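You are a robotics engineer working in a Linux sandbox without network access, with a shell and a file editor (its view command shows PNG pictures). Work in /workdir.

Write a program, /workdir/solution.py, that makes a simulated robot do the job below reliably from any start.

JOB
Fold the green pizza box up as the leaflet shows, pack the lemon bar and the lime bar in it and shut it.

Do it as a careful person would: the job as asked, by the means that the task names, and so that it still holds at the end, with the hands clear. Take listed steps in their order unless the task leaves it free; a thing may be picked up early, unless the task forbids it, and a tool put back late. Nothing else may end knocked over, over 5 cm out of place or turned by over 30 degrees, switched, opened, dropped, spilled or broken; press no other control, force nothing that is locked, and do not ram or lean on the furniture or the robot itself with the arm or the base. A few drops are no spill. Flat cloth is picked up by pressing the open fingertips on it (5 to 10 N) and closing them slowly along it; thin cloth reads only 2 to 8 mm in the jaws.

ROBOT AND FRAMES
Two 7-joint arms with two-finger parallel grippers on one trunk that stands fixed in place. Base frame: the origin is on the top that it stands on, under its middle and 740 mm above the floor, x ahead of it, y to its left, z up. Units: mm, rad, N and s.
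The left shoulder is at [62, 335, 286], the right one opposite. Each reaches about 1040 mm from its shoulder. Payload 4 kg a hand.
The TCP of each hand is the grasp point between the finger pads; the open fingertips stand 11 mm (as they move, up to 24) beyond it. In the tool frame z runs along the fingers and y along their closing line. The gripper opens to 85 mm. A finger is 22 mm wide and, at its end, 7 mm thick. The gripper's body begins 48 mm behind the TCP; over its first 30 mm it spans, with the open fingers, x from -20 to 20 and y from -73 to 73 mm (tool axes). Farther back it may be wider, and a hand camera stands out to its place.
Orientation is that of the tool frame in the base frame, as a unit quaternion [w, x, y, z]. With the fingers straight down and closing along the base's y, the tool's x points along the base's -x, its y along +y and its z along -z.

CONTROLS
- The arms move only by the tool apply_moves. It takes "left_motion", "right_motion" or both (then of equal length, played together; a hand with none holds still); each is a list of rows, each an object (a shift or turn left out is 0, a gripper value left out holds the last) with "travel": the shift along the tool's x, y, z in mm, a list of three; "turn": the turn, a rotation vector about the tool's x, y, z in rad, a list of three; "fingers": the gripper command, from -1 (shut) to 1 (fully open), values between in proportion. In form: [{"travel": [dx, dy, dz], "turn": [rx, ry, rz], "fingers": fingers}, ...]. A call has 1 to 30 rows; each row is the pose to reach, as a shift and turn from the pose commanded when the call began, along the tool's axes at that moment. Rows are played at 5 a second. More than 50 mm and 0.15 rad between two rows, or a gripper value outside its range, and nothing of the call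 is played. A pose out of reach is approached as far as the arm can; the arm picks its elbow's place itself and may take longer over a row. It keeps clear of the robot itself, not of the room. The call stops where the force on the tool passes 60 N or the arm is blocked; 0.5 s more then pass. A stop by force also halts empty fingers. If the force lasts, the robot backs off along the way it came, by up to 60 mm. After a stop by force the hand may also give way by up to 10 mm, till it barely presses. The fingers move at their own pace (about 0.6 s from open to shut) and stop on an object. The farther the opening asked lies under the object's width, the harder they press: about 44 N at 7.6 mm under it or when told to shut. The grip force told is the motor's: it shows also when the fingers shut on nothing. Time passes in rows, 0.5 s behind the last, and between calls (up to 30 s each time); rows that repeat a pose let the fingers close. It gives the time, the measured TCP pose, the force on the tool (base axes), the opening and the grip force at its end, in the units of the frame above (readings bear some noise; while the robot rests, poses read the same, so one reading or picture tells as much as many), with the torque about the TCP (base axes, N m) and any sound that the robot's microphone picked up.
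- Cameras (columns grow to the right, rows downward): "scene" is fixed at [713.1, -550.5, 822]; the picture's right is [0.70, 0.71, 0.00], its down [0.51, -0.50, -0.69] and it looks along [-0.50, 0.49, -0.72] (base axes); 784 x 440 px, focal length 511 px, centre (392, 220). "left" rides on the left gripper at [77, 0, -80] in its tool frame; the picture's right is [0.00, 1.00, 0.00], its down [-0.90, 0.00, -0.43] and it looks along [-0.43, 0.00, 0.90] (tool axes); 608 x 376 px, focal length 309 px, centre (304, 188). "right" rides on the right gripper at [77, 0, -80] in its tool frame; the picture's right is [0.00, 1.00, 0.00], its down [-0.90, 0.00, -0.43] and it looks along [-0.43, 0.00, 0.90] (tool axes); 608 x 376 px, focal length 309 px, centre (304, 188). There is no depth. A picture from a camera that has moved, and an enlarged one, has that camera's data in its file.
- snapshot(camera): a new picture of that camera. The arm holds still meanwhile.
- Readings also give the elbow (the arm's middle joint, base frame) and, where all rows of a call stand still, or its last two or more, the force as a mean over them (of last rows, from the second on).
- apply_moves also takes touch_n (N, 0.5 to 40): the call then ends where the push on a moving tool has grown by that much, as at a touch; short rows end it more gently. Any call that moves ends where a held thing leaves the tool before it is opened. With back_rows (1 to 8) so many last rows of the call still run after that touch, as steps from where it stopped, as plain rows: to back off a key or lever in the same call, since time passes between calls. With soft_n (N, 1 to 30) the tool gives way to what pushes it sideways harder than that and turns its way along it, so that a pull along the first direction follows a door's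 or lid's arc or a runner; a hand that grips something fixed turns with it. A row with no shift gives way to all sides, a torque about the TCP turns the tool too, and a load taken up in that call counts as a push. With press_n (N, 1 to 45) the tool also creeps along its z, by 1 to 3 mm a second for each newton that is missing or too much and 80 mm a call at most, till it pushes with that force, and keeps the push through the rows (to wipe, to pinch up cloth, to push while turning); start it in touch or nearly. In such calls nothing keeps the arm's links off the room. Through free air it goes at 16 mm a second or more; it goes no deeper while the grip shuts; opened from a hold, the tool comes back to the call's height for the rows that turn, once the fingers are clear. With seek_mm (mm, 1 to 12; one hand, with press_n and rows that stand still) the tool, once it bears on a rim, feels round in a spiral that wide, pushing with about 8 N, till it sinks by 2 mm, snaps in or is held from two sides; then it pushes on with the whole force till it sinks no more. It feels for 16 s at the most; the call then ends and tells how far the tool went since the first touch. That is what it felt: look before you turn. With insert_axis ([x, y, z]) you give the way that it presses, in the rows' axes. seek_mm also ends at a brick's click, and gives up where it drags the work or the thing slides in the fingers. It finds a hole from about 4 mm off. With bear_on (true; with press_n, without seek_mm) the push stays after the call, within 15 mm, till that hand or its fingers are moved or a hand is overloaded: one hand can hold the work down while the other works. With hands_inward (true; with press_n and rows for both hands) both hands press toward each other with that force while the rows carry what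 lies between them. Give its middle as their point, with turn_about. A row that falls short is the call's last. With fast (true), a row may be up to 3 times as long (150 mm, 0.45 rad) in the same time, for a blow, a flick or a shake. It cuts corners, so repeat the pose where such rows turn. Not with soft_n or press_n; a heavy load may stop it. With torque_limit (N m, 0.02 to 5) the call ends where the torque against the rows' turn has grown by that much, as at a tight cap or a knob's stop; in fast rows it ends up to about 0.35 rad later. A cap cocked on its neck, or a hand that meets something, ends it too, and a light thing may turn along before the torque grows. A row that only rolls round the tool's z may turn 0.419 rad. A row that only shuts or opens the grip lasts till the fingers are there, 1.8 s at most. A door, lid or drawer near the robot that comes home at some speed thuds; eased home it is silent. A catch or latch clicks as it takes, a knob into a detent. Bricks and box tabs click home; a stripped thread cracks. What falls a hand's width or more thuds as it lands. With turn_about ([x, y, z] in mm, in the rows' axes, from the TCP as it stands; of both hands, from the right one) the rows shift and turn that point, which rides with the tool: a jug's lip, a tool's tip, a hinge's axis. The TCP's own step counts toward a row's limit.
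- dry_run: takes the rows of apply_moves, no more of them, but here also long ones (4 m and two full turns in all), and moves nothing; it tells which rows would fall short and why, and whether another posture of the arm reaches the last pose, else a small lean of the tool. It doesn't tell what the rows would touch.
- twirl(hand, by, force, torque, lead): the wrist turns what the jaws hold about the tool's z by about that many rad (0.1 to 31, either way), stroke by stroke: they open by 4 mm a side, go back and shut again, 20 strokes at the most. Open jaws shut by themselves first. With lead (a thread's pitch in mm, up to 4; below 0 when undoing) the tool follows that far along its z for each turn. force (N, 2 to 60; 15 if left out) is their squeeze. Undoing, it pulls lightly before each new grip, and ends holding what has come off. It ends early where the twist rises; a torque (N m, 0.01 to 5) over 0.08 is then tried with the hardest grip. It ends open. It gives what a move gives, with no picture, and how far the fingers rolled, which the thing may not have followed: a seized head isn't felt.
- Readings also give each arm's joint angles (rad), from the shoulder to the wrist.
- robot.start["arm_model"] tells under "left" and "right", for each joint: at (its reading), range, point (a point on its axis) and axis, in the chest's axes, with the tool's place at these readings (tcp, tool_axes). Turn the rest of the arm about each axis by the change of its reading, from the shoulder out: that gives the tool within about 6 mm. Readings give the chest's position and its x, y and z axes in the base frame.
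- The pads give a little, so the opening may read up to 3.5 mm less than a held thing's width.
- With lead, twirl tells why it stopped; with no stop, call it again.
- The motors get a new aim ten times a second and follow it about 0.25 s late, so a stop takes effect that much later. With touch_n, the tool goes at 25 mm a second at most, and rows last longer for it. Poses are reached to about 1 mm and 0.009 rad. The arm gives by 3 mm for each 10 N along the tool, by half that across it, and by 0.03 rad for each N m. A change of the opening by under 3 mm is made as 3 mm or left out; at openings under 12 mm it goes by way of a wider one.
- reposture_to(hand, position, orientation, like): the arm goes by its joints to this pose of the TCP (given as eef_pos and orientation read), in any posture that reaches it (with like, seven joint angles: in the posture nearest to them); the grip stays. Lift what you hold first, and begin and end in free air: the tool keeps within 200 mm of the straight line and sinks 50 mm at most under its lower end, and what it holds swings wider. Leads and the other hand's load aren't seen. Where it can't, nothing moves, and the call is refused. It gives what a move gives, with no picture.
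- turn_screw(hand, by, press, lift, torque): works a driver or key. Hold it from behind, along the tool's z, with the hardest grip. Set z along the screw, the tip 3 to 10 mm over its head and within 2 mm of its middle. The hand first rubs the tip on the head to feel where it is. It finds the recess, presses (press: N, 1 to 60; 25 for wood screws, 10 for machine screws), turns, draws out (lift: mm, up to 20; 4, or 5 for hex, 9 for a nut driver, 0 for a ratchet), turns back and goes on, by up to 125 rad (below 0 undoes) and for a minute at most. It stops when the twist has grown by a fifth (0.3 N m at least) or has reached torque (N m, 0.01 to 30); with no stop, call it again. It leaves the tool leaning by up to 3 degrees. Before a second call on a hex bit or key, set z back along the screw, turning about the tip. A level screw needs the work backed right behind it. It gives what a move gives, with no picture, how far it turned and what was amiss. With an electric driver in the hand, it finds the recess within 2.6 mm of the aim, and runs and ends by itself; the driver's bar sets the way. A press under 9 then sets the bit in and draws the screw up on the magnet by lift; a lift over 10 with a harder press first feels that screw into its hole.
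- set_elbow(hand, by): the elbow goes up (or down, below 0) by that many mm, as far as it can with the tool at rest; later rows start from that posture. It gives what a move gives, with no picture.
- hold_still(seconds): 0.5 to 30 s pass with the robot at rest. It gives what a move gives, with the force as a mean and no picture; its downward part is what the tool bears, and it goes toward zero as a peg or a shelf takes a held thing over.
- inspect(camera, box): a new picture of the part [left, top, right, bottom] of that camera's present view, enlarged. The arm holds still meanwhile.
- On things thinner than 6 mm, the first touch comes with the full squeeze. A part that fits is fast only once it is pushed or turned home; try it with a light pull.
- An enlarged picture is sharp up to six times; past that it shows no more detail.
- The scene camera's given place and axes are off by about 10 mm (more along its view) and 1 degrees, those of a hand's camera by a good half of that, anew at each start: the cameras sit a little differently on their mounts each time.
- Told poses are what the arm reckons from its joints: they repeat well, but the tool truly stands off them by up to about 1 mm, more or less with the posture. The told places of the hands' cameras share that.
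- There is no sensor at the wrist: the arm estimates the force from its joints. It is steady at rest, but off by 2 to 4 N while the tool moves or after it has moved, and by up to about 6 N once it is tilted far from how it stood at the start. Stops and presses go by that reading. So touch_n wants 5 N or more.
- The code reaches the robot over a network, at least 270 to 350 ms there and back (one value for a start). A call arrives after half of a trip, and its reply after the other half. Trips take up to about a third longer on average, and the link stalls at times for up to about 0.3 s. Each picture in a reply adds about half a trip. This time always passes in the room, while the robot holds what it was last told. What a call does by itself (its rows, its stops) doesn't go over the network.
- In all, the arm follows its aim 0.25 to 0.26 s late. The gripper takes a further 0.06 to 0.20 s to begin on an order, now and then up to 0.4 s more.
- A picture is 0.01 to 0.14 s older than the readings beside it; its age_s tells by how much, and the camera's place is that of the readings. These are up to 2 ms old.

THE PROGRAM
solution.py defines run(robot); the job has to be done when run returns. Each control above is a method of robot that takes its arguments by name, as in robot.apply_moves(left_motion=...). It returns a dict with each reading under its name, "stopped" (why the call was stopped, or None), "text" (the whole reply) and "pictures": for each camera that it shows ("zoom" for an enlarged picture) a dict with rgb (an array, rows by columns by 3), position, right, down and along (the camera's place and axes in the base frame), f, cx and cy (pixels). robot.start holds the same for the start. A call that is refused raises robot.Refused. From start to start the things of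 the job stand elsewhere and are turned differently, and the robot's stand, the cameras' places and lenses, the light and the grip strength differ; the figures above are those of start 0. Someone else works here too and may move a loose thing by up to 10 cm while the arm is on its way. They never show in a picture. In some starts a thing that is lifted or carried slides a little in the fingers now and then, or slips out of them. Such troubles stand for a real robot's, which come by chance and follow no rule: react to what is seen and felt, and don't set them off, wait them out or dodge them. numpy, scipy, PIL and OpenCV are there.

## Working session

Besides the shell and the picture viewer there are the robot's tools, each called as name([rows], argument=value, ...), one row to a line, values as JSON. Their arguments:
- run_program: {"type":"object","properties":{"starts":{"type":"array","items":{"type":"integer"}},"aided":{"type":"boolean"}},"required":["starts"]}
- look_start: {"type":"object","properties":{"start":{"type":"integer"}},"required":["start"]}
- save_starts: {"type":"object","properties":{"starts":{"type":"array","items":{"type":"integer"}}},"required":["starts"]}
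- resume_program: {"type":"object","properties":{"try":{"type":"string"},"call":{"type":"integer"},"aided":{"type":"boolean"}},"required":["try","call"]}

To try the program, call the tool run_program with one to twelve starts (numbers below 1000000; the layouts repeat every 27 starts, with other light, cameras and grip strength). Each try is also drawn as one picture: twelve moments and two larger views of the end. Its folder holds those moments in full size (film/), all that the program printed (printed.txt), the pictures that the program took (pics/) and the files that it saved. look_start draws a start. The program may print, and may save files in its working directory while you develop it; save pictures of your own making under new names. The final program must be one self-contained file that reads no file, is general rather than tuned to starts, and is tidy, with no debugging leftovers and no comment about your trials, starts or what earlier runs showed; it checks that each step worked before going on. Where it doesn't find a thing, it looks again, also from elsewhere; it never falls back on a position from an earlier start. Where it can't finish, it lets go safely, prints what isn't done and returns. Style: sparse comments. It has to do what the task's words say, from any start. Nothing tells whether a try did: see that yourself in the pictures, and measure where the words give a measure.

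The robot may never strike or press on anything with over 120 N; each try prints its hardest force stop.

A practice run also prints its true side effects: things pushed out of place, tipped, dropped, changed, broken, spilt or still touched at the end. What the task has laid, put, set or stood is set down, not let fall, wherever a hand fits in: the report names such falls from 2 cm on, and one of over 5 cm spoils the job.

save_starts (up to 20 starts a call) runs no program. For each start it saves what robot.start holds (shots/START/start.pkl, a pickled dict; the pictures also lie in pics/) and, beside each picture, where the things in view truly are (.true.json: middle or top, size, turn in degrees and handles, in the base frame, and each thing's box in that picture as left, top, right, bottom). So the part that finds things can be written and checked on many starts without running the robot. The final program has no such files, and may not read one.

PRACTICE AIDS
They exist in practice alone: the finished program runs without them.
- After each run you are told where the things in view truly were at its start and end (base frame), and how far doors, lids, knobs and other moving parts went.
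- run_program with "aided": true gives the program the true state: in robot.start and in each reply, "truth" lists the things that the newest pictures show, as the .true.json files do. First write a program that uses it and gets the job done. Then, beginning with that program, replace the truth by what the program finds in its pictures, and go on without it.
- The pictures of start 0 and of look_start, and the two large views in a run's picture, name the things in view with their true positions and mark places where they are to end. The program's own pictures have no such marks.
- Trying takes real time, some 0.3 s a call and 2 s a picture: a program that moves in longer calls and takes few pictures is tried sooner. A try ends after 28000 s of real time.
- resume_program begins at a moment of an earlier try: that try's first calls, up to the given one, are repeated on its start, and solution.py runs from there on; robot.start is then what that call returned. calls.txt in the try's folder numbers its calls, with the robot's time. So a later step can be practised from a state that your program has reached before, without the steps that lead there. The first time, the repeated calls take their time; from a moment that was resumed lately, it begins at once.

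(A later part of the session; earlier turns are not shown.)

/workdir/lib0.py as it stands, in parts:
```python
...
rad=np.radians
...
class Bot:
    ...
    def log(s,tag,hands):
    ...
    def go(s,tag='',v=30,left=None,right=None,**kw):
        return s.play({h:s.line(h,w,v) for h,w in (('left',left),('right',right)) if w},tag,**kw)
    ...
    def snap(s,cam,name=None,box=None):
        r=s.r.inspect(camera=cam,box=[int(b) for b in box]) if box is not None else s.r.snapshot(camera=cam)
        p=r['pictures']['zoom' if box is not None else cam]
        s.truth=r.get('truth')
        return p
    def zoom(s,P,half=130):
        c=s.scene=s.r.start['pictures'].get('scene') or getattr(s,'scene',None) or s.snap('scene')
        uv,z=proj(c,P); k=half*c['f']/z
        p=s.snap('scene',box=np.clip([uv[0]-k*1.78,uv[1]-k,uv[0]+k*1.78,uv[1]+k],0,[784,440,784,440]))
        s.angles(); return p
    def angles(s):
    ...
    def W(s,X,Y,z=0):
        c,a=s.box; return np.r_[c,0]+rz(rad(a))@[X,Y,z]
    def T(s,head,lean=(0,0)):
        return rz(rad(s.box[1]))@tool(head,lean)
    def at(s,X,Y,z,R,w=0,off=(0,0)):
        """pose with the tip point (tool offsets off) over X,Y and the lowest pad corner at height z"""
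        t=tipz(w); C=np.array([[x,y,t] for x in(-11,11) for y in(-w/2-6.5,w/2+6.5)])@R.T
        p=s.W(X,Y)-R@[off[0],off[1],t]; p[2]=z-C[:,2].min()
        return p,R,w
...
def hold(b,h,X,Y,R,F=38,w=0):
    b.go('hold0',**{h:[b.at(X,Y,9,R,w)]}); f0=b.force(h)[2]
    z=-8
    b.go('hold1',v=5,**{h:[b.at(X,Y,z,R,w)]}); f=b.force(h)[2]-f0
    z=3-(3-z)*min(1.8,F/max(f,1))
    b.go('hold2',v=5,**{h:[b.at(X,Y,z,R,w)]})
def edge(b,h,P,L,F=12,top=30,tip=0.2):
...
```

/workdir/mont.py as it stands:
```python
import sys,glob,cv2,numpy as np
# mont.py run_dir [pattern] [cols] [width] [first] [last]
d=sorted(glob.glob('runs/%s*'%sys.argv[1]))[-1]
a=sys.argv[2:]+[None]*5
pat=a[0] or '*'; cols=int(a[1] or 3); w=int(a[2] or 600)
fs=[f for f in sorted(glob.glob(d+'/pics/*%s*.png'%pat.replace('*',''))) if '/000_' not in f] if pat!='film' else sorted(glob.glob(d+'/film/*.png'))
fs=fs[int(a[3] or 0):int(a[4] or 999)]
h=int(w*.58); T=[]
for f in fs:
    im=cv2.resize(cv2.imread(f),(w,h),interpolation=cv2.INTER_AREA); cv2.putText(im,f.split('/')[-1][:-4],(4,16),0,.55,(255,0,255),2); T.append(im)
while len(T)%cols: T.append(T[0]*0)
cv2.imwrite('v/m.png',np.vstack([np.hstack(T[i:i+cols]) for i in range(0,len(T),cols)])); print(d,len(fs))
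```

resume_program(try="017_start26", call=2, aided=true)

```text
start 26: the program ran to its end; ended at 153 s after 35 calls; force stops 0; side effects: none; picture: runs/019_start26/film.png
truly, at the start (base frame, mm): green pizza box middle [203.0, -123.0, 2.0], turned 179.0 degrees; lemon bar middle [242.0, 140.0, 10.0], turned -119.0 degrees; green pizza box inside top [203.0, -125.0, 3.0], turned 179.0 degrees; lime bar middle [19.0, 144.0, 10.0], turned 160.0 degrees; green pizza box left back ear middle [303.0, -231.0, 2.0], turned to 0.0 degrees (shut 90.0, open 0.0); green pizza box left lid wing middle [291.0, -337.0, 2.0], turned to 0.0 degrees (shut 90.0, open 0.0); green pizza box left front ear middle [307.0, -17.0, 2.0], turned to -0.0 degrees (shut 90.0, open 0.0); green pizza box left side middle [305.0, -125.0, 2.0], turned to -0.0 degrees (shut 90.0, open 0.0); green pizza box lid middle [200.0, -332.0, 2.0], turned to 0.0 degrees (shut 90.0, open 0.0); green pizza box back wall middle [201.0, -230.0, 2.0], turned to -0.0 degrees (shut 90.0, open 0.0); green pizza box inner wall middle [206.0, 42.0, 2.0], turned to 0.0 degrees (shut 90.0, open 0.0); green pizza box lid flap middle [198.0, -429.0, 2.0], turned to 0.0 degrees (shut 90.0, open 0.0); green pizza box wall top middle [205.0, 13.0, 2.0], turned to -0.0 degrees (shut 90.0, open 0.0); green pizza box front wall middle [205.0, -16.0, 2.0], turned to -0.0 degrees (shut 90.0, open 0.0); green pizza box right lid wing middle [108.0, -334.0, 2.0], turned to 0.0 degrees (shut 90.0, open 0.0); green pizza box right back ear middle [99.0, -228.0, 2.0], turned to 0.0 degrees (shut 90.0, open 0.0)
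truly, at the end (base frame, mm): green pizza box middle [204.0, -124.0, 2.0], turned 179.0 degrees; lemon bar middle [242.0, 140.0, 10.0], turned -119.0 degrees; green pizza box inside top [204.0, -126.0, 3.0], turned 179.0 degrees; lime bar middle [19.0, 144.0, 10.0], turned 160.0 degrees; green pizza box right side middle [122.0, -123.0, 27.0], turned to 77.4 degrees (shut 90.0, open 0.0); green pizza box left side middle [286.0, -125.0, 27.0], turned to 78.2 degrees (shut 90.0, open 0.0); green pizza box right front ear middle [123.0, -16.0, 26.0], turned to 0.0 degrees (shut 90.0, open 0.0); green pizza box right back ear middle [121.0, -230.0, 26.0], turned to -0.0 degrees (shut 90.0, open 0.0); green pizza box left front ear middle [287.0, -17.0, 27.0], turned to 0.0 degrees (shut 90.0, open 0.0); green pizza box left back ear middle [285.0, -232.0, 26.0], turned to -0.0 degrees (shut 90.0, open 0.0); green pizza box front wall middle [205.0, -17.0, 2.0], turned to 0.1 degrees (shut 90.0, open 0.0); green pizza box back wall middle [204.0, -231.0, 2.0], turned to 0.2 degrees (shut 90.0, open 0.0); green pizza box wall top middle [206.0, 12.0, 2.0], turned to -0.0 degrees (shut 90.0, open 0.0); green pizza box inner wall middle [206.0, 41.0, 2.0], turned to -0.0 degrees (shut 90.0, open 0.0); green pizza box right lid wing middle [111.0, -336.0, 2.0], turned to 0.0 degrees (shut 90.0, open 0.0); green pizza box lid middle [203.0, -333.0, 2.0], turned to -0.2 degrees (shut 90.0, open 0.0)
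truly, parts that move: green pizza box left back ear turns from 90 (shut) to 0 (open) degrees: 0 at the start, 0 to 0 on the way, -0 at the end; green pizza box left lid wing turns from 90 (shut) to 0 (open) degrees: 0 at the start, 0 to 0 on the way, 0 at the end; green pizza box left front ear turns from 90 (shut) to 0 (open) degrees: -0 at the start, -0 to -0 on the way, 0 at the end; green pizza box left side turns from 90 (shut) to 0 (open) degrees: -0 at the start, -0.1 to 132.4 on the way, 78.2 at the end; green pizza box lid turns from 90 (shut) to 0 (open) degrees: 0 at the start, -0.2 to 0 on the way, -0.2 at the end; green pizza box back wall turns from 90 (shut) to 0 (open) degrees: -0 at the start, -0 to 0.3 on the way, 0.2 at the end; green pizza box inner wall turns from 90 (shut) to 0 (open) degrees: 0 at the start, 0 to 0 on the way, -0 at the end; green pizza box lid flap turns from 90 (shut) to 0 (open) degrees: 0 at the start, 0 to 0 on the way, 0 at the end
|L F[ 0.2  7.2 37.7] |R [ 312.4 -124.3   69.8] e[-0.1  0.6  0.6] a0.005 w0.0 F[-2.9 -0.2  1.5]
      T: pizza box=[203, -124, 2]y179 LS=77
[47] fold |L F[ 0.3  7.1 37.6] |R [ 265.5 -123.1   55.5] e[0.3 1.  1.4] a0.005 w0.0 F[1.9 0.6 1.9]
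      T: LS=131
[58] wait10 |L F[ 0.2  6.6 37.4] |R F[1.8 0.2 2.2]
      T: LS=132
[60] back |L F[ 0.2  6.5 37.5] |R [ 311.9 -124.6   70.1] e[-0.6  0.3  0.9] a0.006 w0.0 F[-3.7 -0.8 -0.4]
      T: LS=78
[62] fold |L F[ 0.2  6.5 37.4] |R [ 265.  -123.1   54.8] e[-0.2  1.   0.7] a0.005 w0.0 F[ 5.  -0.7  2.1]
      T: pizza box=[203, -125, 2]y179 LS=132
[83] wait20 |L F[ 0.4  5.8 37.1] |R F[ 3.7 -1.9  2.2]
[84] back |L F[ 0.3  5.7 37.1] |R [ 312.4 -124.5   69.8] e[-0.1  0.4  0.6] a0.006 w0.0 F[-1.2 -0.8  1.4]
      T: LS=78
[86] rel |L [ 148.2 -122.2   45.3] e[ 0.2 -0.2 -0.7] a0.003 w0.0 F[ 1.4 -0.7 -1.1] |R [ 311.9 -124.6   95. ] e[-0.6  0.3  0.8] a0.007 w0.0 F[-0.3 -0.2  2.1]
      T: pizza box=[203, -124, 2]y179
[87] swap |L [  58.  -121.4   43.7] e[-0.5  0.1 -0.5] a0.003 w0.0 F[ 1.9 -1.3 -1.3] |R [ 248.  -123.9   95.9] e[-0.4  0.9  0.4] a0.008 w0.0 F[-0.7 -0.6  1. ]
[89] hold0 |L F[ 1.6 -1.7 -1. ] |R [ 247.6 -123.5   34.9] e[-0.8  1.3  0.4] a0.008 w0.0 F[ 0.4 -1.4  1.4]
[90] hold1 |L F[ 1.6 -1.8 -1. ] |R [ 247.9 -123.7   27.5] e[-0.5  1.1 10. ] a0.006 w0.0 F[-2.3 -3.3 25.5]
[91] hold2 |L F[ 1.6 -1.8 -1. ] |R [ 247.8 -123.7   27.3] e[-0.6  1.1 16.1] a0.011 w0.0 F[-4.2 -4.7 42.7]
      T: pizza box=[203, -124, 1]y179
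[94] touch |L [  80.9 -121.3   27.2] e[0.4 0.6 4.5] a0.003 w0.0 F[-1.1  2.1 10.2] |R F[-4.2 -4.7 42.7]
      T: RS=-0
[95] edge0 |L [  60.  -121.3   24.6] e[ 0.5  0.2 -0.2] a0.003 w0.0 F[ 1.7 -1.9 -0.5] |R F[-4.2 -4.8 42.7]
      T: RS=0
[97] edge1 |L [  65.2 -121.2   25.2] e[-5.3  0.5  0.4] a0.010 w0.0 F[-7.4 -0.2 -0.1] |R F[-4.  -4.7 42.7]
[99] lift |L [  59.3 -120.4   24.7] e[-0.2  1.1 -0.1] a0.005 w0.0 F[ 2.2 -1.8 -0.7] |R F[-3.6 -4.8 42.5]
      T: RS=4
[102] fold |L [ 140.1 -123.1   55.8] e[-0.7 -0.2  1.7] a0.005 w0.0 F[-1.1 -0.9  2.3] |R F[-2.1 -4.8 42.1]
      T: pizza box=[204, -124, 1]y179 RS=130
[128] wait25 |L F[-0.4 -1.3  1.8] |R F[-1.5 -4.4 42. ]
      T: pizza box=[205, -124, 1]y179
[130] back |L [  93.3 -121.8   94.1] e[-0.2  0.3 -0.1] a0.003 w0.0 F[ 0.9 -0.4 -1.1] |R F[-1.5 -4.3 42. ]
      T: RS=77
[132] rel |L F[ 0.8 -0.4 -1.1] |R [ 247.9 -124.2   96.1] e[-0.5  0.6  0.6] a0.005 w0.0 F[-2.   0.9 -1.2]
      T: pizza box=[204, -124, 2]y179
[152] wait20 |L F[ 0.8 -0.4 -1.2] |R F[-2.4  1.3 -1.3]
```

```bash
cd /workdir; head -32 runs/019_start26/printed.txt | cut -c1-170 | tail -22; tail -3 runs/019_start26/calls.txt
```

```text
      T: LS=0
[28] edge1 |L F[ 1.   8.5 38.2] |R [ 341.1 -124.8   26. ] e[5.6 0.5 1.5] a0.017 w0.0 F[ 8.8 -2.3 -0.1]
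      T: LS=1
[30] lift |L F[ 0.9  8.4 38.1] |R [ 345.9 -125.1   25.1] e[-0.6  0.4  0.6] a0.005 w0.0 F[-0.1  0.   3.6]
      T: LS=5
[34] fold |L F[ 0.6  8.1 38. ] |R [ 266.6 -122.5   56.1] e[1.4 1.6 2. ] a0.009 w0.0 F[2.1 1.2 4. ]
      T: pizza box=[203, -124, 2]y179 LS=130
[36] back |L F[ 0.5  8.  38. ] |R [ 312.1 -124.1   70.2] e[-0.4  0.8  1. ] a0.006 w0.0 F[-3.5 -0.5  1.4]
      T: LS=66
[38] fold |L F[ 0.6  7.9 37.7] |R [ 265.3 -123.4   55.4] e[0.1 0.7 1.3] a0.005 w0.0 F[ 1.5 -2.6  2.9]
      T: pizza box=[203, -124, 1]y179 LS=132
[44] wait5 |L F[ 0.2  7.3 37.8] |R F[ 1.2 -2.6  2.8]
[45] back |L F[ 0.2  7.2 37.7] |R [ 312.4 -124.3   69.8] e[-0.1  0.6  0.6] a0.005 w0.0 F[-2.9 -0.2  1.5]
      T: pizza box=[203, -124, 2]y179 LS=77
[47] fold |L F[ 0.3  7.1 37.6] |R [ 265.5 -123.1   55.5] e[0.3 1.  1.4] a0.005 w0.0 F[1.9 0.6 1.9]
      T: LS=131
[58] wait10 |L F[ 0.2  6.6 37.4] |R F[1.8 0.2 2.2]
      T: LS=132
[60] back |L F[ 0.2  6.5 37.5] |R [ 311.9 -124.6   70.1] e[-0.6  0.3  0.9] a0.006 w0.0 F[-3.7 -0.8 -0.4]
      T: LS=78
[62] fold |L F[ 0.2  6.5 37.4] |R [ 265.  -123.1   54.8] e[-0.2  1.   0.7] a0.005 w0.0 F[ 5.  -0.7  2.1]
      T: pizza box=[203, -125, 2]y179 LS=132
35 130.3 s apply_moves
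36 131.7 s apply_moves
37 152.4 s hold_still
```

```bash
cd /workdir
cat >> lib0.py <<'E'
def wait(b,t):
    b.last=b.r.hold_still(seconds=t); b.log('wait%g'%t,[])
def ear_path(b,sx,sy,R,top=150,z=18,rho=38):
    way=[]
    for th in np.r_[-15,np.arange(0,top,15),top]:
        t=rad(th); d=np.array([-np.sin(t),np.cos(t)]); n=np.array([np.cos(t),np.sin(t)])
        c=np.array([81,78])+rho*d+(1.5+11*abs(n[0])+12*abs(n[1]))*n
        way.append(b.at(sx*c[0],sy*c[1],z,R))
    return way
def up(p,dz): return (p[0]+[0,0,dz],)+tuple(p[1:])
E
cat > e11.py <<'E'
def run(robot):
    b=Bot(robot); b.snap('scene'); b.angles(); b.box=b.tbox
    for h,o,sx,R,H,hp in (('left','right',1,b.T(0),b.T(180,(-12,0)),-45),('right','left',-1,b.T(180,(-12,0)),b.T(0,(12,0)),45)):
        b.go('over',**{o:[b.at(hp,0,70,H)],h:[b.at(sx*100,0,70,R)]})
        b.go('hold',v=10,**{o:[b.at(hp,0,8,H),b.at(hp,0,-3,H)]})
        for sy in (-1,1):
            Rr=b.T(0,(0,-15)) if (sx,sy)==(1,1) else R
            way=ear_path(b,sx,sy,Rr)
            b.go('to',**{h:[up(way[0],45),way[0]]})
            b.go('sweep',v=12,**{h:way}); wait(b,4)
            b.zoom(b.W(0,0,30))
            b.go('out',v=15,**{h:way[:6:-1]+[up(way[6],45)]})
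        b.go('rel',**{o:[b.at(hp,0,70,H)]})
    b.zoom(b.W(0,0,30))
E
cat lib0.py e11.py > solution.py
```

```text
(no output)
```

resume_program(try="019_start26", call=37, aided=true)

```text
start 26: the program crashed; ended at 159 s after 4 calls; force stops 0; side effects: gift is still touched; picture: runs/020_start26/film.png
truly, at the start (base frame, mm): green pizza box middle [203.0, -123.0, 2.0], turned 179.0 degrees; lemon bar middle [242.0, 140.0, 10.0], turned -119.0 degrees; green pizza box inside top [203.0, -125.0, 3.0], turned 179.0 degrees; lime bar middle [19.0, 144.0, 10.0], turned 160.0 degrees; green pizza box left back ear middle [303.0, -231.0, 2.0], turned to 0.0 degrees (shut 90.0, open 0.0); green pizza box left lid wing middle [291.0, -337.0, 2.0], turned to 0.0 degrees (shut 90.0, open 0.0); green pizza box left front ear middle [307.0, -17.0, 2.0], turned to -0.0 degrees (shut 90.0, open 0.0); green pizza box left side middle [305.0, -125.0, 2.0], turned to -0.0 degrees (shut 90.0, open 0.0); green pizza box lid middle [200.0, -332.0, 2.0], turned to 0.0 degrees (shut 90.0, open 0.0); green pizza box back wall middle [201.0, -230.0, 2.0], turned to -0.0 degrees (shut 90.0, open 0.0); green pizza box inner wall middle [206.0, 42.0, 2.0], turned to 0.0 degrees (shut 90.0, open 0.0); green pizza box lid flap middle [198.0, -429.0, 2.0], turned to 0.0 degrees (shut 90.0, open 0.0); green pizza box wall top middle [205.0, 13.0, 2.0], turned to -0.0 degrees (shut 90.0, open 0.0); green pizza box front wall middle [205.0, -16.0, 2.0], turned to -0.0 degrees (shut 90.0, open 0.0); green pizza box right lid wing middle [108.0, -334.0, 2.0], turned to 0.0 degrees (shut 90.0, open 0.0); green pizza box right back ear middle [99.0, -228.0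, 2.0], turned to 0.0 degrees (shut 90.0, open 0.0)
truly, at the end (base frame, mm): green pizza box middle [204.0, -124.0, 2.0], turned 179.0 degrees; lemon bar middle [242.0, 140.0, 10.0], turned -119.0 degrees; green pizza box inside top [204.0, -126.0, 3.0], turned 179.0 degrees; lime bar middle [19.0, 144.0, 10.0], turned 160.0 degrees; green pizza box left side middle [286.0, -125.0, 27.0], turned to 78.2 degrees (shut 90.0, open 0.0); green pizza box right front ear middle [123.0, -16.0, 26.0], turned to 0.0 degrees (shut 90.0, open 0.0); green pizza box left back ear middle [285.0, -232.0, 26.0], turned to -0.0 degrees (shut 90.0, open 0.0); green pizza box left front ear middle [287.0, -17.0, 27.0], turned to 0.0 degrees (shut 90.0, open 0.0); green pizza box right side middle [122.0, -123.0, 27.0], turned to 77.4 degrees (shut 90.0, open 0.0); green pizza box front wall middle [205.0, -17.0, 2.0], turned to 0.1 degrees (shut 90.0, open 0.0); green pizza box wall top middle [206.0, 12.0, 2.0], turned to -0.0 degrees (shut 90.0, open 0.0); green pizza box back wall middle [204.0, -231.0, 2.0], turned to 0.2 degrees (shut 90.0, open 0.0); green pizza box inner wall middle [206.0, 41.0, 2.0], turned to -0.0 degrees (shut 90.0, open 0.0); green pizza box right back ear middle [121.0, -230.0, 26.0], turned to -0.0 degrees (shut 90.0, open 0.0); green pizza box lid middle [203.0, -333.0, 2.0], turned to -0.2 degrees (shut 90.0, open 0.0); green pizza box left lid wing middle [294.0, -337.0, 2.0], turned to 0.0 degrees (shut 90.0, open 0.0)
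truly, parts that move: green pizza box left back ear turns from 90 (shut) to 0 (open) degrees: 0 at the start, 0 to 0.1 on the way, -0 at the end; green pizza box left lid wing turns from 90 (shut) to 0 (open) degrees: 0 at the start, 0 to 0 on the way, 0 at the end; green pizza box left front ear turns from 90 (shut) to 0 (open) degrees: -0 at the start, -0 to -0 on the way, 0 at the end; green pizza box left side turns from 90 (shut) to 0 (open) degrees: -0 at the start, -0.1 to 132.4 on the way, 78.2 at the end; green pizza box lid turns from 90 (shut) to 0 (open) degrees: 0 at the start, -0.2 to 0 on the way, -0.2 at the end; green pizza box back wall turns from 90 (shut) to 0 (open) degrees: -0 at the start, -0 to 0.3 on the way, 0.2 at the end; green pizza box inner wall turns from 90 (shut) to 0 (open) degrees: 0 at the start, 0 to 0 on the way, -0 at the end; green pizza box lid flap turns from 90 (shut) to 0 (open) degrees: 0 at the start, 0 to 0 on the way, 0 at the end
      T: pizza box=[204, -124, 2]y179 lemon bar=[242, 140, 10]y-119 lime bar=[19, 144, 10]y160 RS=77 LS=78 L=-0
[154] over |L [ 104.1 -122.4   94.1] e[ 0.1 -0.1 -0.1] a0.003 w0.0 F[-0.2 -1.1 -1.9] |R [ 253.7 -124.6   96.2] e[-0.3  0.3  0.2] a0.004 w0.0 F[-1.6  0.4 -1.1]
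[156] hold |L F[ 0.4 -1.1 -2.1] |R [ 254.4 -124.7   28. ] e[0.4 0.2 5. ] a0.006 w0.0 F[-3.8 -0.4 15.4]
[158] to |L [101.1 -11.5  55. ] e[ 0.7 -0.1 12.8] a0.003 w0.0 F[ 0.3 -0.3  0. ] |R F[-3.8 -0.3 15. ] left hand out of reach, approached as far as the arm can: row 6 (row 6: the arm would meet the robot's body; short by 13.0 mm and 0.0 rad)
{'left': ([1.517, 0.525, 0.094, 2.183, -0.115, 0.438, 1.831], [77.0, 119.2, 650.0]), 'right': ([0.52, 0.618, -0.201, 2.243, -0.035, 0.449, -0.679], [273.1, -213.9, 629.9])}
Traceback (most recent call last):
  File "solution.py", line 207, in run
    b.go('to',**{h:[up(way[0],45),way[0]]})
    ~~~~^^^^^^^^^^^^^^^^^^^^^^^^^^^^^^^^^^^
  File "solution.py", line 109, in go
    return s.play({h:s.line(h,w,v) for h,w in (('left',left),('right',right)) if w},tag,**kw)
           ~~~~~~^^^^^^^^^^^^^^^^^^^^^^^^^^^^^^^^^^^^^^^^^^^^^^^^^^^^^^^^^^^^^^^^^^^^^^^^^^^^
  File "solution.py", line 85, in play
    print({h:(s.last[h+'_joint angles'],s.last[h+'_elbow']) for h in HANDS}); raise Short()
                                                                              ^^^^^^^^^^^^^
<run_path>.Short
```

```bash
cd /workdir; sed -i 's/Rr=b.T(0,(0,-15)) if (sx,sy)==(1,1) else R/Rr=b.T(0,(0,-15)) if (sx,sy)==(1,1) else b.T(70) if sx==1 else R/' e11.py; cat lib0.py e11.py > solution.py
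```

```text
(no output)
```

resume_program(try="019_start26", call=37, aided=true)

```text
start 26: the program ran to its end; ended at 221 s after 29 calls; force stops 0; side effects: none; picture: runs/021_start26/film.png
truly, at the start (base frame, mm): green pizza box middle [203.0, -123.0, 2.0], turned 179.0 degrees; lemon bar middle [242.0, 140.0, 10.0], turned -119.0 degrees; green pizza box inside top [203.0, -125.0, 3.0], turned 179.0 degrees; lime bar middle [19.0, 144.0, 10.0], turned 160.0 degrees; green pizza box left back ear middle [303.0, -231.0, 2.0], turned to 0.0 degrees (shut 90.0, open 0.0); green pizza box left lid wing middle [291.0, -337.0, 2.0], turned to 0.0 degrees (shut 90.0, open 0.0); green pizza box left front ear middle [307.0, -17.0, 2.0], turned to -0.0 degrees (shut 90.0, open 0.0); green pizza box left side middle [305.0, -125.0, 2.0], turned to -0.0 degrees (shut 90.0, open 0.0); green pizza box lid middle [200.0, -332.0, 2.0], turned to 0.0 degrees (shut 90.0, open 0.0); green pizza box back wall middle [201.0, -230.0, 2.0], turned to -0.0 degrees (shut 90.0, open 0.0); green pizza box inner wall middle [206.0, 42.0, 2.0], turned to 0.0 degrees (shut 90.0, open 0.0); green pizza box lid flap middle [198.0, -429.0, 2.0], turned to 0.0 degrees (shut 90.0, open 0.0); green pizza box wall top middle [205.0, 13.0, 2.0], turned to -0.0 degrees (shut 90.0, open 0.0); green pizza box front wall middle [205.0, -16.0, 2.0], turned to -0.0 degrees (shut 90.0, open 0.0); green pizza box right lid wing middle [108.0, -334.0, 2.0], turned to 0.0 degrees (shut 90.0, open 0.0); green pizza box right back ear middle [99.0, -228.0, 2.0], turned to 0.0 degrees (shut 90.0, open 0.0)
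truly, at the end (base frame, mm): green pizza box middle [205.0, -124.0, 2.0], turned 180.0 degrees; lemon bar middle [242.0, 140.0, 10.0], turned -119.0 degrees; green pizza box inside top [205.0, -126.0, 3.0], turned 180.0 degrees; lime bar middle [19.0, 144.0, 10.0], turned 160.0 degrees; green pizza box left back ear middle [260.0, -206.0, 34.0], turned to 84.4 degrees (shut 90.0, open 0.0); green pizza box right side middle [119.0, -123.0, 26.0], turned to 70.3 degrees (shut 90.0, open 0.0); green pizza box right front ear middle [148.0, -43.0, 35.0], turned to 85.1 degrees (shut 90.0, open 0.0); green pizza box right back ear middle [146.0, -204.0, 35.0], turned to 85.4 degrees (shut 90.0, open 0.0); green pizza box back wall middle [204.0, -231.0, 2.0], turned to 0.0 degrees (shut 90.0, open 0.0); green pizza box left side middle [288.0, -125.0, 26.0], turned to 73.8 degrees (shut 90.0, open 0.0); green pizza box left lid wing middle [295.0, -337.0, 2.0], turned to 0.0 degrees (shut 90.0, open 0.0); green pizza box left front ear middle [261.0, -44.0, 34.0], turned to 85.1 degrees (shut 90.0, open 0.0); green pizza box lid middle [203.0, -333.0, 2.0], turned to -0.0 degrees (shut 90.0, open 0.0); green pizza box front wall middle [206.0, -17.0, 2.0], turned to 0.0 degrees (shut 90.0, open 0.0); green pizza box wall top middle [206.0, 12.0, 2.0], turned to -0.0 degrees (shut 90.0, open 0.0); green pizza box inner wall middle [206.0, 40.0, 2.0], turned to -0.0 degrees (shut 90.0, open 0.0)
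truly, parts that move: green pizza box left back ear turns from 90 (shut) to 0 (open) degrees: 0 at the start, 0 to 145.4 on the way, 84.4 at the end; green pizza box left lid wing turns from 90 (shut) to 0 (open) degrees: 0 at the start, 0 to 0 on the way, 0 at the end; green pizza box left front ear turns from 90 (shut) to 0 (open) degrees: -0 at the start, -0 to 146.5 on the way, 85.1 at the end; green pizza box left side turns from 90 (shut) to 0 (open) degrees: -0 at the start, -0 to 78.2 on the way, 73.8 at the end; green pizza box lid turns from 90 (shut) to 0 (open) degrees: 0 at the start, -0.2 to 0 on the way, -0 at the end; green pizza box back wall turns from 90 (shut) to 0 (open) degrees: -0 at the start, -0 to 0.2 on the way, 0 at the end; green pizza box inner wall turns from 90 (shut) to 0 (open) degrees: 0 at the start, 0 to 0 on the way, -0 at the end; green pizza box lid flap turns from 90 (shut) to 0 (open) degrees: 0 at the start, 0 to 0 on the way, 0 at the end
9, 144, 10]y160 RS=77 LS=78 L=-0
[154] over |L [ 104.1 -122.4   94.1] e[ 0.1 -0.1 -0.1] a0.003 w0.0 F[-0.1 -1.1 -1.9] |R [ 253.8 -124.6   96.2] e[-0.2  0.3  0.2] a0.004 w0.0 F[-1.7  0.5 -1.1]
[156] hold |L F[ 0.4 -1.1 -2. ] |R [ 254.1 -124.5   28. ] e[0.1 0.4 5. ] a0.006 w0.0 F[-3.5 -0.3 15.6]
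[159] to |L [100.8 -11.4  42.6] e[0.4 0.  0.4] a0.005 w0.0 F[ 1.1 -2.1  0.9] |R F[-3.5 -0.3 15.5]
[163] sweep |L [157.8 -69.5  42.2] e[ 0.1  0.1 -0. ] a0.007 w0.0 F[ 0.6 -0.4  0.5] |R F[-3.4 -0.2 15.6]
      T: pizza box=[205, -124, 2]y179 RFE=146 RS=76
[168] wait4 |L F[ 0.4 -0.6  0.6] |R F[-3.4 -0.2 15.5]
      T: RS=75
[171] out |L [157.8 -19.6  87.6] e[0.4 0.3 0.4] a0.004 w0.0 F[ 0.3 -1.9 -0.9] |R F[-3.4 -0.3 15.6]
      T: RFE=85
[174] to |L [  97.  -226.7   42.4] e[ 0.4 -0.1 -0.7] a0.003 w0.0 F[ 2.  -1.6  0.9] |R F[-3.2 -0.2 15.4]
[178] sweep |L [ 156.5 -170.2   42.3] e[ 0.6  0.3 -0.8] a0.003 w0.0 F[ 1.1 -1.  -0.5] |R F[-3.2 -0.4 15.5]
      T: pizza box=[205, -124, 2]y180 RBE=148
[183] wait4 |L F[ 1.4 -0.4 -0.2] |R F[-3.3 -0.2 15.4]
      T: RBE=147
[186] out |L [ 154.4 -220.1   88.2] e[ 0.5 -0.   0.1] a0.003 w0.0 F[ 0.2 -0.2 -0.9] |R F[-3.3 -0.3 15.5]
      T: RBE=86 RS=70
[187] rel |L F[ 0.  -0.2 -0.9] |R [ 254.5 -125.3   96.1] e[ 0.5 -0.4  0.1] a0.006 w0.0 F[-2.2  0.   0.4]
[189] over |L [ 154.1 -123.5   97. ] e[ 0.1 -0.4  1. ] a0.004 w0.0 F[ 0.9 -1.6 -0.5] |R [ 308.9 -125.5   96.1] e[-0.1  0.3  0.1] a0.005 w0.0 F[-4.   0.   1.4]
[192] hold |L [ 154.  -123.6   29. ] e[ 0.  -0.5  6. ] a0.003 w0.0 F[ 1.3  0.7 11.6] |R F[-4.  -0.1  1.4]
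[194] to |L F[ 1.2  0.8 11.6] |R [315.6 -14.9  43.9] e[-0.9  0.3 -0.1] a0.004 w0.0 F[-3.6  2.   2. ]
[197] sweep |L F[ 1.2  0.7 11.6] |R [257.1 -71.8  44.4] e[-0.1 -0.5  0.4] a0.004 w0.0 F[-2.5  1.3 -0.2]
      T: LFE=147 LS=75
[202] wait4 |L F[ 1.3  0.5 11.5] |R F[-2.7  0.6  0. ]
      T: LFE=146
[205] out |L F[ 1.2  0.5 11.5] |R [258.7 -22.   88.9] e[-0.6 -0.3 -0.1] a0.005 w0.0 F[-2.3 -1.3 -1.2]
      T: LFE=85
[208] to |L F[ 1.2  0.4 11.4] |R [ 312.8 -236.6   44.1] e[0.2 0.1 0.1] a0.005 w0.0 F[-2.1 -0.1  2.6]
[212] sweep |L F[ 1.2  0.4 11.5] |R [ 255.8 -178.2   45. ] e[0.4 0.3 1. ] a0.007 w0.0 F[-2.4 -2.4  0.5]
      T: LBE=145
[216] wait4 |L F[ 1.2  0.3 11.4] |R F[-2.5 -2.1  0.4]
[219] out |L F[ 1.3  0.3 11.3] |R [ 256.1 -228.1   89.6] e[0.5 0.  0.6] a0.004 w0.0 F[-3.5  0.1 -0.7]
      T: LBE=84 RBE=85 LS=74
[221] rel |L [ 154.8 -123.2   96.5] e[ 0.8 -0.1  0.5] a0.003 w0.0 F[-0.2 -1.7  0. ] |R F[-3.5  0.2 -0.5]
      T: L=0
```

```bash
cd /workdir; python3 mont.py 021 zoom 3 600; tail -2 runs/021*/calls.txt
```

```text
runs/021_start26 5
65 220.8 s apply_moves
66 221.1 s inspect
```

View /workdir/v/m.png

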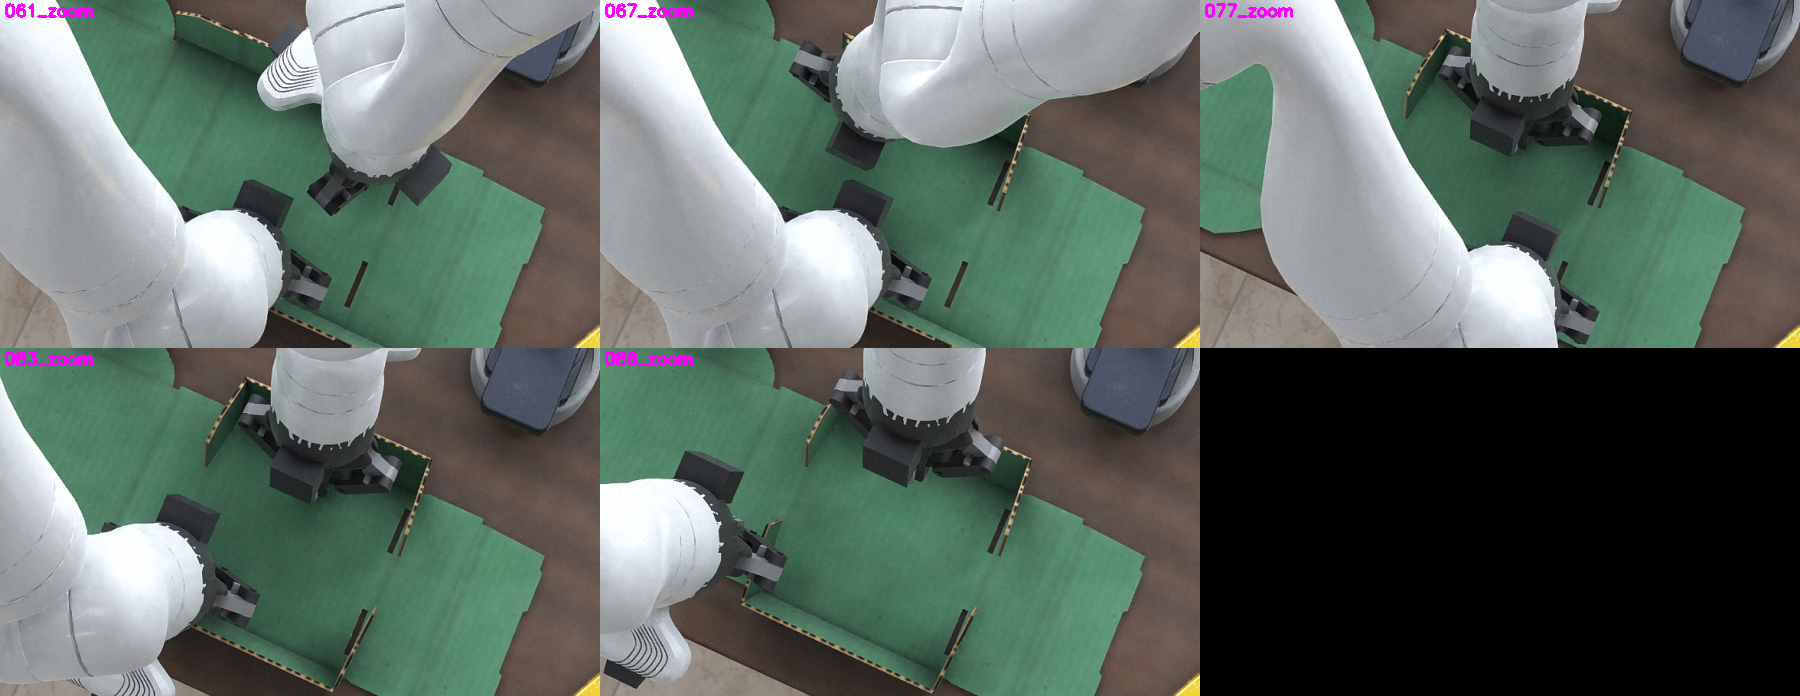

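```bash
cd /workdir
cat > e12.py <<'E'
def run(robot):
    b=Bot(robot); b.snap('scene'); b.angles(); b.box=b.tbox
    H=b.T(90,(-10,0)); F=b.T(90)
    P=lambda u,z:b.at(0,-81.5-u,z,F,0,(11,0))
    b.go('to',left=[b.at(0,-130,80,b.T(45)),P(112,70),P(112,20)])
    b.go('over',right=[b.at(0,62,70,H)])
    hold(b,'right',0,62,H)
    way=edge(b,'left',lambda u,z:P(u+58.3,z),48.2)
    b.zoom(b.W(0,-60,30))
    b.go('raise',v=8,left=way[:3]+[P(92,25),P(84,42)])
    b.go('raise',v=8,left=[P(72,58),P(55,66)])
    b.zoom(b.W(0,-60,30))
    b.go('raise',v=8,left=[P(35,55),P(15,42)])
    b.go('raise',v=8,left=[P(0,38)]); wait(b,4)
    b.zoom(b.W(0,-60,30))
    b.go('back',v=15,left=[P(30,45),P(70,55)])
    b.zoom(b.W(0,-60,30))
E
cat lib0.py e12.py > solution.py
```

```text
(no output)
```

resume_program(try="021_start26", call=66, aided=true)

```text
start 26: the program ran to its end; ended at 256 s after 21 calls; force stops 0; side effects: gift is still touched; picture: runs/022_start26/film.png
truly, at the start (base frame, mm): green pizza box middle [203.0, -123.0, 2.0], turned 179.0 degrees; lemon bar middle [242.0, 140.0, 10.0], turned -119.0 degrees; green pizza box inside top [203.0, -125.0, 3.0], turned 179.0 degrees; lime bar middle [19.0, 144.0, 10.0], turned 160.0 degrees; green pizza box left back ear middle [303.0, -231.0, 2.0], turned to 0.0 degrees (shut 90.0, open 0.0); green pizza box left lid wing middle [291.0, -337.0, 2.0], turned to 0.0 degrees (shut 90.0, open 0.0); green pizza box left front ear middle [307.0, -17.0, 2.0], turned to -0.0 degrees (shut 90.0, open 0.0); green pizza box left side middle [305.0, -125.0, 2.0], turned to -0.0 degrees (shut 90.0, open 0.0); green pizza box lid middle [200.0, -332.0, 2.0], turned to 0.0 degrees (shut 90.0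, open 0.0); green pizza box back wall middle [201.0, -230.0, 2.0], turned to -0.0 degrees (shut 90.0, open 0.0); green pizza box inner wall middle [206.0, 42.0, 2.0], turned to 0.0 degrees (shut 90.0, open 0.0); green pizza box lid flap middle [198.0, -429.0, 2.0], turned to 0.0 degrees (shut 90.0, open 0.0); green pizza box wall top middle [205.0, 13.0, 2.0], turned to -0.0 degrees (shut 90.0, open 0.0); green pizza box front wall middle [205.0, -16.0, 2.0], turned to -0.0 degrees (shut 90.0, open 0.0); green pizza box right lid wing middle [108.0, -334.0, 2.0], turned to 0.0 degrees (shut 90.0, open 0.0); green pizza box right back ear middle [99.0, -228.0, 2.0], turned to 0.0 degrees (shut 90.0, open 0.0)
truly, at the end (base frame, mm): green pizza box middle [204.0, -125.0, 1.0], turned 180.0 degrees; lemon bar middle [242.0, 140.0, 10.0], turned -119.0 degrees; green pizza box inside top [204.0, -126.0, 3.0], turned 180.0 degrees; green pizza box back wall middle [204.0, -232.0, 2.0], turned to 0.3 degrees (shut 90.0, open 0.0); green pizza box left back ear middle [260.0, -206.0, 34.0], turned to 84.4 degrees (shut 90.0, open 0.0); green pizza box right back ear middle [146.0, -205.0, 35.0], turned to 85.4 degrees (shut 90.0, open 0.0); green pizza box inner wall middle [205.0, 39.0, 8.0], turned to 13.3 degrees (shut 90.0, open 0.0); green pizza box wall top middle [205.0, 11.0, 2.0], turned to 0.4 degrees (shut 90.0, open 0.0); green pizza box front wall middle [204.0, -17.0, 2.0], turned to 0.6 degrees (shut 90.0, open 0.0); green pizza box left side middle [288.0, -125.0, 26.0], turned to 73.8 degrees (shut 90.0, open 0.0); green pizza box left front ear middle [260.0, -44.0, 34.0], turned to 85.1 degrees (shut 90.0, open 0.0); green pizza box right front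 ear middle [147.0, -44.0, 35.0], turned to 85.1 degrees (shut 90.0, open 0.0); green pizza box right side middle [119.0, -124.0, 26.0], turned to 70.3 degrees (shut 90.0, open 0.0); green pizza box lid middle [203.0, -334.0, 2.0], turned to -0.3 degrees (shut 90.0, open 0.0); green pizza box left lid wing middle [295.0, -338.0, 2.0], turned to 0.0 degrees (shut 90.0, open 0.0); green pizza box right lid wing middle [112.0, -337.0, 2.0], turned to 0.0 degrees (shut 90.0, open 0.0)
truly, parts that move: green pizza box left back ear turns from 90 (shut) to 0 (open) degrees: 0 at the start, 0 to 145.4 on the way, 84.4 at the end; green pizza box left lid wing turns from 90 (shut) to 0 (open) degrees: 0 at the start, 0 to 0 on the way, 0 at the end; green pizza box left front ear turns from 90 (shut) to 0 (open) degrees: -0 at the start, -0 to 146.5 on the way, 85.1 at the end; green pizza box left side turns from 90 (shut) to 0 (open) degrees: -0 at the start, -0 to 78.2 on the way, 73.8 at the end; green pizza box lid turns from 90 (shut) to 0 (open) degrees: 0 at the start, -0.3 to 0 on the way, -0.3 at the end; green pizza box back wall turns from 90 (shut) to 0 (open) degrees: -0 at the start, -0 to 0.3 on the way, 0.3 at the end; green pizza box inner wall turns from 90 (shut) to 0 (open) degrees: 0 at the start, 0 to 37.4 on the way, 13.3 at the end; green pizza box lid flap turns from 90 (shut) to 0 (open) degrees: 0 at the start, 0 to 0 on the way, 0 at the end
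      T: pizza box=[205, -124, 2]y180 lemon bar=[242, 140, 10]y-119 lime bar=[19, 144, 10]y160 LBE=84 RS=70 RFE=85 RBE=85 LS=74 LFE=85
[225] to |L [204.8  80.6  44.5] e[-0.2  0.1  0.3] a0.004 w0.0 F[-0.2 -0.9 -0.5] |R F[-3.4  0.2 -0.5]
[228] over |L F[ 0.1 -0.7 -0.1] |R [ 209.5 -185.9   95.4] e[0.3 0.1 0.4] a0.008 w0.0 F[-0.7 -1.9  0.8]
[230] hold0 |L F[ 0.1 -0.8 -0.1] |R [ 209.  -186.3   34.4] e[-0.2 -0.3  0.4] a0.009 w0.0 F[-1.  -1.7  1. ]
[231] hold1 |L F[ 0.1 -0.8 -0.1] |R [ 208.8 -186.2   26. ] e[-0.4 -0.2  9. ] a0.009 w0.0 F[-1.  -1.3 30.2]
      T: pizza box=[205, -124, 1]y180 L=-0
[232] hold2 |L F[ 0.2 -0.7  0. ] |R [ 208.8 -186.2   25.9] e[-0.4 -0.2 12.2] a0.010 w0.0 F[-0.9 -1.6 40. ]
[235] touch |L [204.3  58.8  27.1] e[-0.7 -0.2  4.4] a0.003 w0.0 F[ 0.1  0.3 10.1] |R F[-0.9 -1.5 40.2]
      T: FW=-0
[236] edge0 |L [203.8  80.6  25.1] e[-1.2  0.6  0.4] a0.002 w0.0 F[ 0.1 -3.1 -0.4] |R F[-0.9 -1.5 40.2]
[238] edge1 |L [204.2  75.2  24.7] e[-0.8  6.2  0. ] a0.013 w0.0 F[3.  8.7 3. ] |R F[-0.9 -1.7 40.2]
[240] lift |L [204.3  80.3  24.6] e[-0.7  0.3 -0.1] a0.006 w0.0 F[ 0.7 -1.6 -0.1] |R F[-0.8 -2.2 40. ]
      T: pizza box=[204, -124, 1]y180
[243] raise |L [203.2  55.2  66.1] e[-1.8  2.7 -0.1] a0.008 w0.0 F[-1.1  4.4  0.9] |R F[-0.6 -3.3 40.3]
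      T: pizza box=[204, -125, 1]y180 IW=37 WT=16
[245] raise |L [204.3  23.4  90.4] e[-0.7 -0.1  0.2] a0.005 w0.0 F[-0.1 -0.2 -0.7] |R F[-0.6 -3.3 40.5]
      T: IW=13 WT=0 FW=1
[248] raise |L [204.4 -16.2  66. ] e[-0.6  0.3 -0.2] a0.004 w0.0 F[ 1.3 -1.3 -1.1] |R F[-0.8 -3.1 40.4]
[249] raise |L [203.8 -31.4  62.2] e[-1.2  0.1 -0. ] a0.005 w0.0 F[ 1.7 -1.1 -1.4] |R F[-0.7 -3.1 40.5]
[254] wait4 |L F[ 1.8 -1.1 -1.5] |R F[-0.8 -3.  40.3]
[256] back |L [204.   38.8  79.1] e[-1.   0.3 -0.1] a0.002 w0.0 F[-0.3 -1.3  0.2] |R F[-0.8 -2.9 40.3]
```

```bash
cd /workdir; tail -2 runs/022*/calls.txt; cat > e13.py <<'E'
def run(robot):
    b=Bot(robot); b.snap('scene'); b.angles(); b.box=b.tbox
    H=b.T(90,(-10,0)); F=b.T(90)
    P=lambda u,z:b.at(0,-81.5-u,z,F,0,(11,0))
    b.go('to',left=[P(112,55),P(112,1)])
    b.go('raise',v=8,left=[P(104,1),P(99,14),P(91,32)])
    b.go('raise',v=8,left=[P(78,50),P(62,63)])
    b.zoom(b.W(0,-60,30))
    b.go('raise',v=8,left=[P(45,66),P(30,54),P(15,42)])
    b.go('raise',v=8,left=[P(0,38)]); wait(b,4)
    b.zoom(b.W(0,-60,30))
    b.go('back',v=15,left=[P(30,45),P(70,55)])
    b.zoom(b.W(0,-60,30))
E
cat lib0.py e13.py > solution.py
```

```text
86 255.9 s apply_moves
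87 256.2 s inspect
```

resume_program(try="022_start26", call=87, aided=true)

```text
start 26: the program ran to its end; ended at 275 s after 12 calls; force stops 0; side effects: gift is still touched; gift inner is still touched; picture: runs/023_start26/film.png
truly, at the start (base frame, mm): green pizza box middle [203.0, -123.0, 2.0], turned 179.0 degrees; lemon bar middle [242.0, 140.0, 10.0], turned -119.0 degrees; green pizza box inside top [203.0, -125.0, 3.0], turned 179.0 degrees; lime bar middle [19.0, 144.0, 10.0], turned 160.0 degrees; green pizza box left back ear middle [303.0, -231.0, 2.0], turned to 0.0 degrees (shut 90.0, open 0.0); green pizza box left lid wing middle [291.0, -337.0, 2.0], turned to 0.0 degrees (shut 90.0, open 0.0); green pizza box left front ear middle [307.0, -17.0, 2.0], turned to -0.0 degrees (shut 90.0, open 0.0); green pizza box left side middle [305.0, -125.0, 2.0], turned to -0.0 degrees (shut 90.0, open 0.0); green pizza box lid middle [200.0, -332.0, 2.0], turned to 0.0 degrees (shut 90.0, open 0.0); green pizza box back wall middle [201.0, -230.0, 2.0], turned to -0.0 degrees (shut 90.0, open 0.0); green pizza box inner wall middle [206.0, 42.0, 2.0], turned to 0.0 degrees (shut 90.0, open 0.0); green pizza box lid flap middle [198.0, -429.0, 2.0], turned to 0.0 degrees (shut 90.0, open 0.0); green pizza box wall top middle [205.0, 13.0, 2.0], turned to -0.0 degrees (shut 90.0, open 0.0); green pizza box front wall middle [205.0, -16.0, 2.0], turned to -0.0 degrees (shut 90.0, open 0.0); green pizza box right lid wing middle [108.0, -334.0, 2.0], turned to 0.0 degrees (shut 90.0, open 0.0); green pizza box right back ear middle [99.0, -228.0, 2.0], turned to 0.0 degrees (shut 90.0, open 0.0)
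truly, at the end (base frame, mm): green pizza box middle [204.0, -125.0, 1.0], turned 180.0 degrees; lemon bar middle [242.0, 140.0, 10.0], turned -119.0 degrees; green pizza box inside top [204.0, -126.0, 3.0], turned 180.0 degrees; green pizza box inner wall middle [205.0, 20.0, 32.0], turned to 69.1 degrees (shut 90.0, open 0.0); green pizza box back wall middle [204.0, -232.0, 2.0], turned to 0.4 degrees (shut 90.0, open 0.0); green pizza box left back ear middle [260.0, -206.0, 34.0], turned to 84.4 degrees (shut 90.0, open 0.0); green pizza box right back ear middle [145.0, -205.0, 35.0], turned to 85.4 degrees (shut 90.0, open 0.0); green pizza box wall top middle [204.0, 11.0, 7.0], turned to 2.8 degrees (shut 90.0, open 0.0); green pizza box front wall middle [204.0, -18.0, 4.0], turned to 5.5 degrees (shut 90.0, open 0.0); green pizza box left side middle [288.0, -125.0, 26.0], turned to 73.8 degrees (shut 90.0, open 0.0); green pizza box left front ear middle [260.0, -44.0, 34.0], turned to 85.1 degrees (shut 90.0, open 0.0); green pizza box right front ear middle [147.0, -44.0, 35.0], turned to 85.1 degrees (shut 90.0, open 0.0); green pizza box right side middle [119.0, -124.0, 26.0], turned to 70.3 degrees (shut 90.0, open 0.0); green pizza box lid middle [203.0, -334.0, 2.0], turned to -0.4 degrees (shut 90.0, open 0.0); green pizza box left lid wing middle [295.0, -338.0, 2.0], turned to 0.0 degrees (shut 90.0, open 0.0); green pizza box right lid wing middle [112.0, -337.0, 2.0], turned to 0.0 degrees (shut 90.0, open 0.0)
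truly, parts that move: green pizza box left back ear turns from 90 (shut) to 0 (open) degrees: 0 at the start, 0 to 84.4 on the way, 84.4 at the end; green pizza box left lid wing turns from 90 (shut) to 0 (open) degrees: 0 at the start, 0 to 0 on the way, 0 at the end; green pizza box left front ear turns from 90 (shut) to 0 (open) degrees: -0 at the start, -0 to 85.1 on the way, 85.1 at the end; green pizza box left side turns from 90 (shut) to 0 (open) degrees: -0 at the start, -0 to 73.8 on the way, 73.8 at the end; green pizza box lid turns from 90 (shut) to 0 (open) degrees: 0 at the start, -0.4 to 0 on the way, -0.4 at the end; green pizza box back wall turns from 90 (shut) to 0 (open) degrees: -0 at the start, -0 to 0.4 on the way, 0.4 at the end; green pizza box inner wall turns from 90 (shut) to 0 (open) degrees: 0 at the start, 0 to 128.5 on the way, 69.1 at the end; green pizza box lid flap turns from 90 (shut) to 0 (open) degrees: 0 at the start, 0 to 0 on the way, 0 at the end
      T: pizza box=[204, -125, 1]y180 lemon bar=[242, 140, 10]y-119 lime bar=[19, 144, 10]y160 LBE=84 RBE=85 IW=13 FW=1 LS=74 LFE=85 RFE=85 RS=70 L=-0
[259] to |L [204.2  79.5  25.2] e[ 0.2  0.  -0. ] a0.006 w0.0 F[ 1.3 -0.9 -0.3] |R F[-0.9 -2.6 40.3]
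[260] raise |L [204.5  60.   56.4] e[0.5 1.5 0.2] a0.007 w0.0 F[0.5 1.8 0.9] |R F[-0.9 -2.8 40.5]
      T: IW=29 WT=11 FW=7
[262] raise |L [204.5  30.   87.6] e[0.5 0.5 0.4] a0.007 w0.0 F[0.4 2.2 0.5] |R F[-0.9 -2.7 40.4]
      T: IW=39 WT=16 FW=24
[266] raise |L [204.6 -17.2  67.1] e[0.6 0.3 0.9] a0.007 w0.0 F[0.  0.8 0.4] |R F[-0.8 -2.8 40.3]
      T: IW=119 FW=19
[267] raise |L [204.5 -32.5  63. ] e[0.5 0.  0.8] a0.007 w0.0 F[ 0.   0.1 -1.2] |R F[-0.8 -2.8 40.3]
      T: IW=128 FW=10 WT=13
[272] wait4 |L F[ 0.6  0.2 -1.7] |R F[-1.  -2.5 40.4]
      T: IW=129
[274] back |L [204.   37.2  79.5] e[-0.  -0.3  0.3] a0.006 w0.0 F[ 0.1 -2.3 -1. ] |R F[-1.  -2.7 40.6]
      T: IW=69 WT=3 FW=5
      T: FW=6
```

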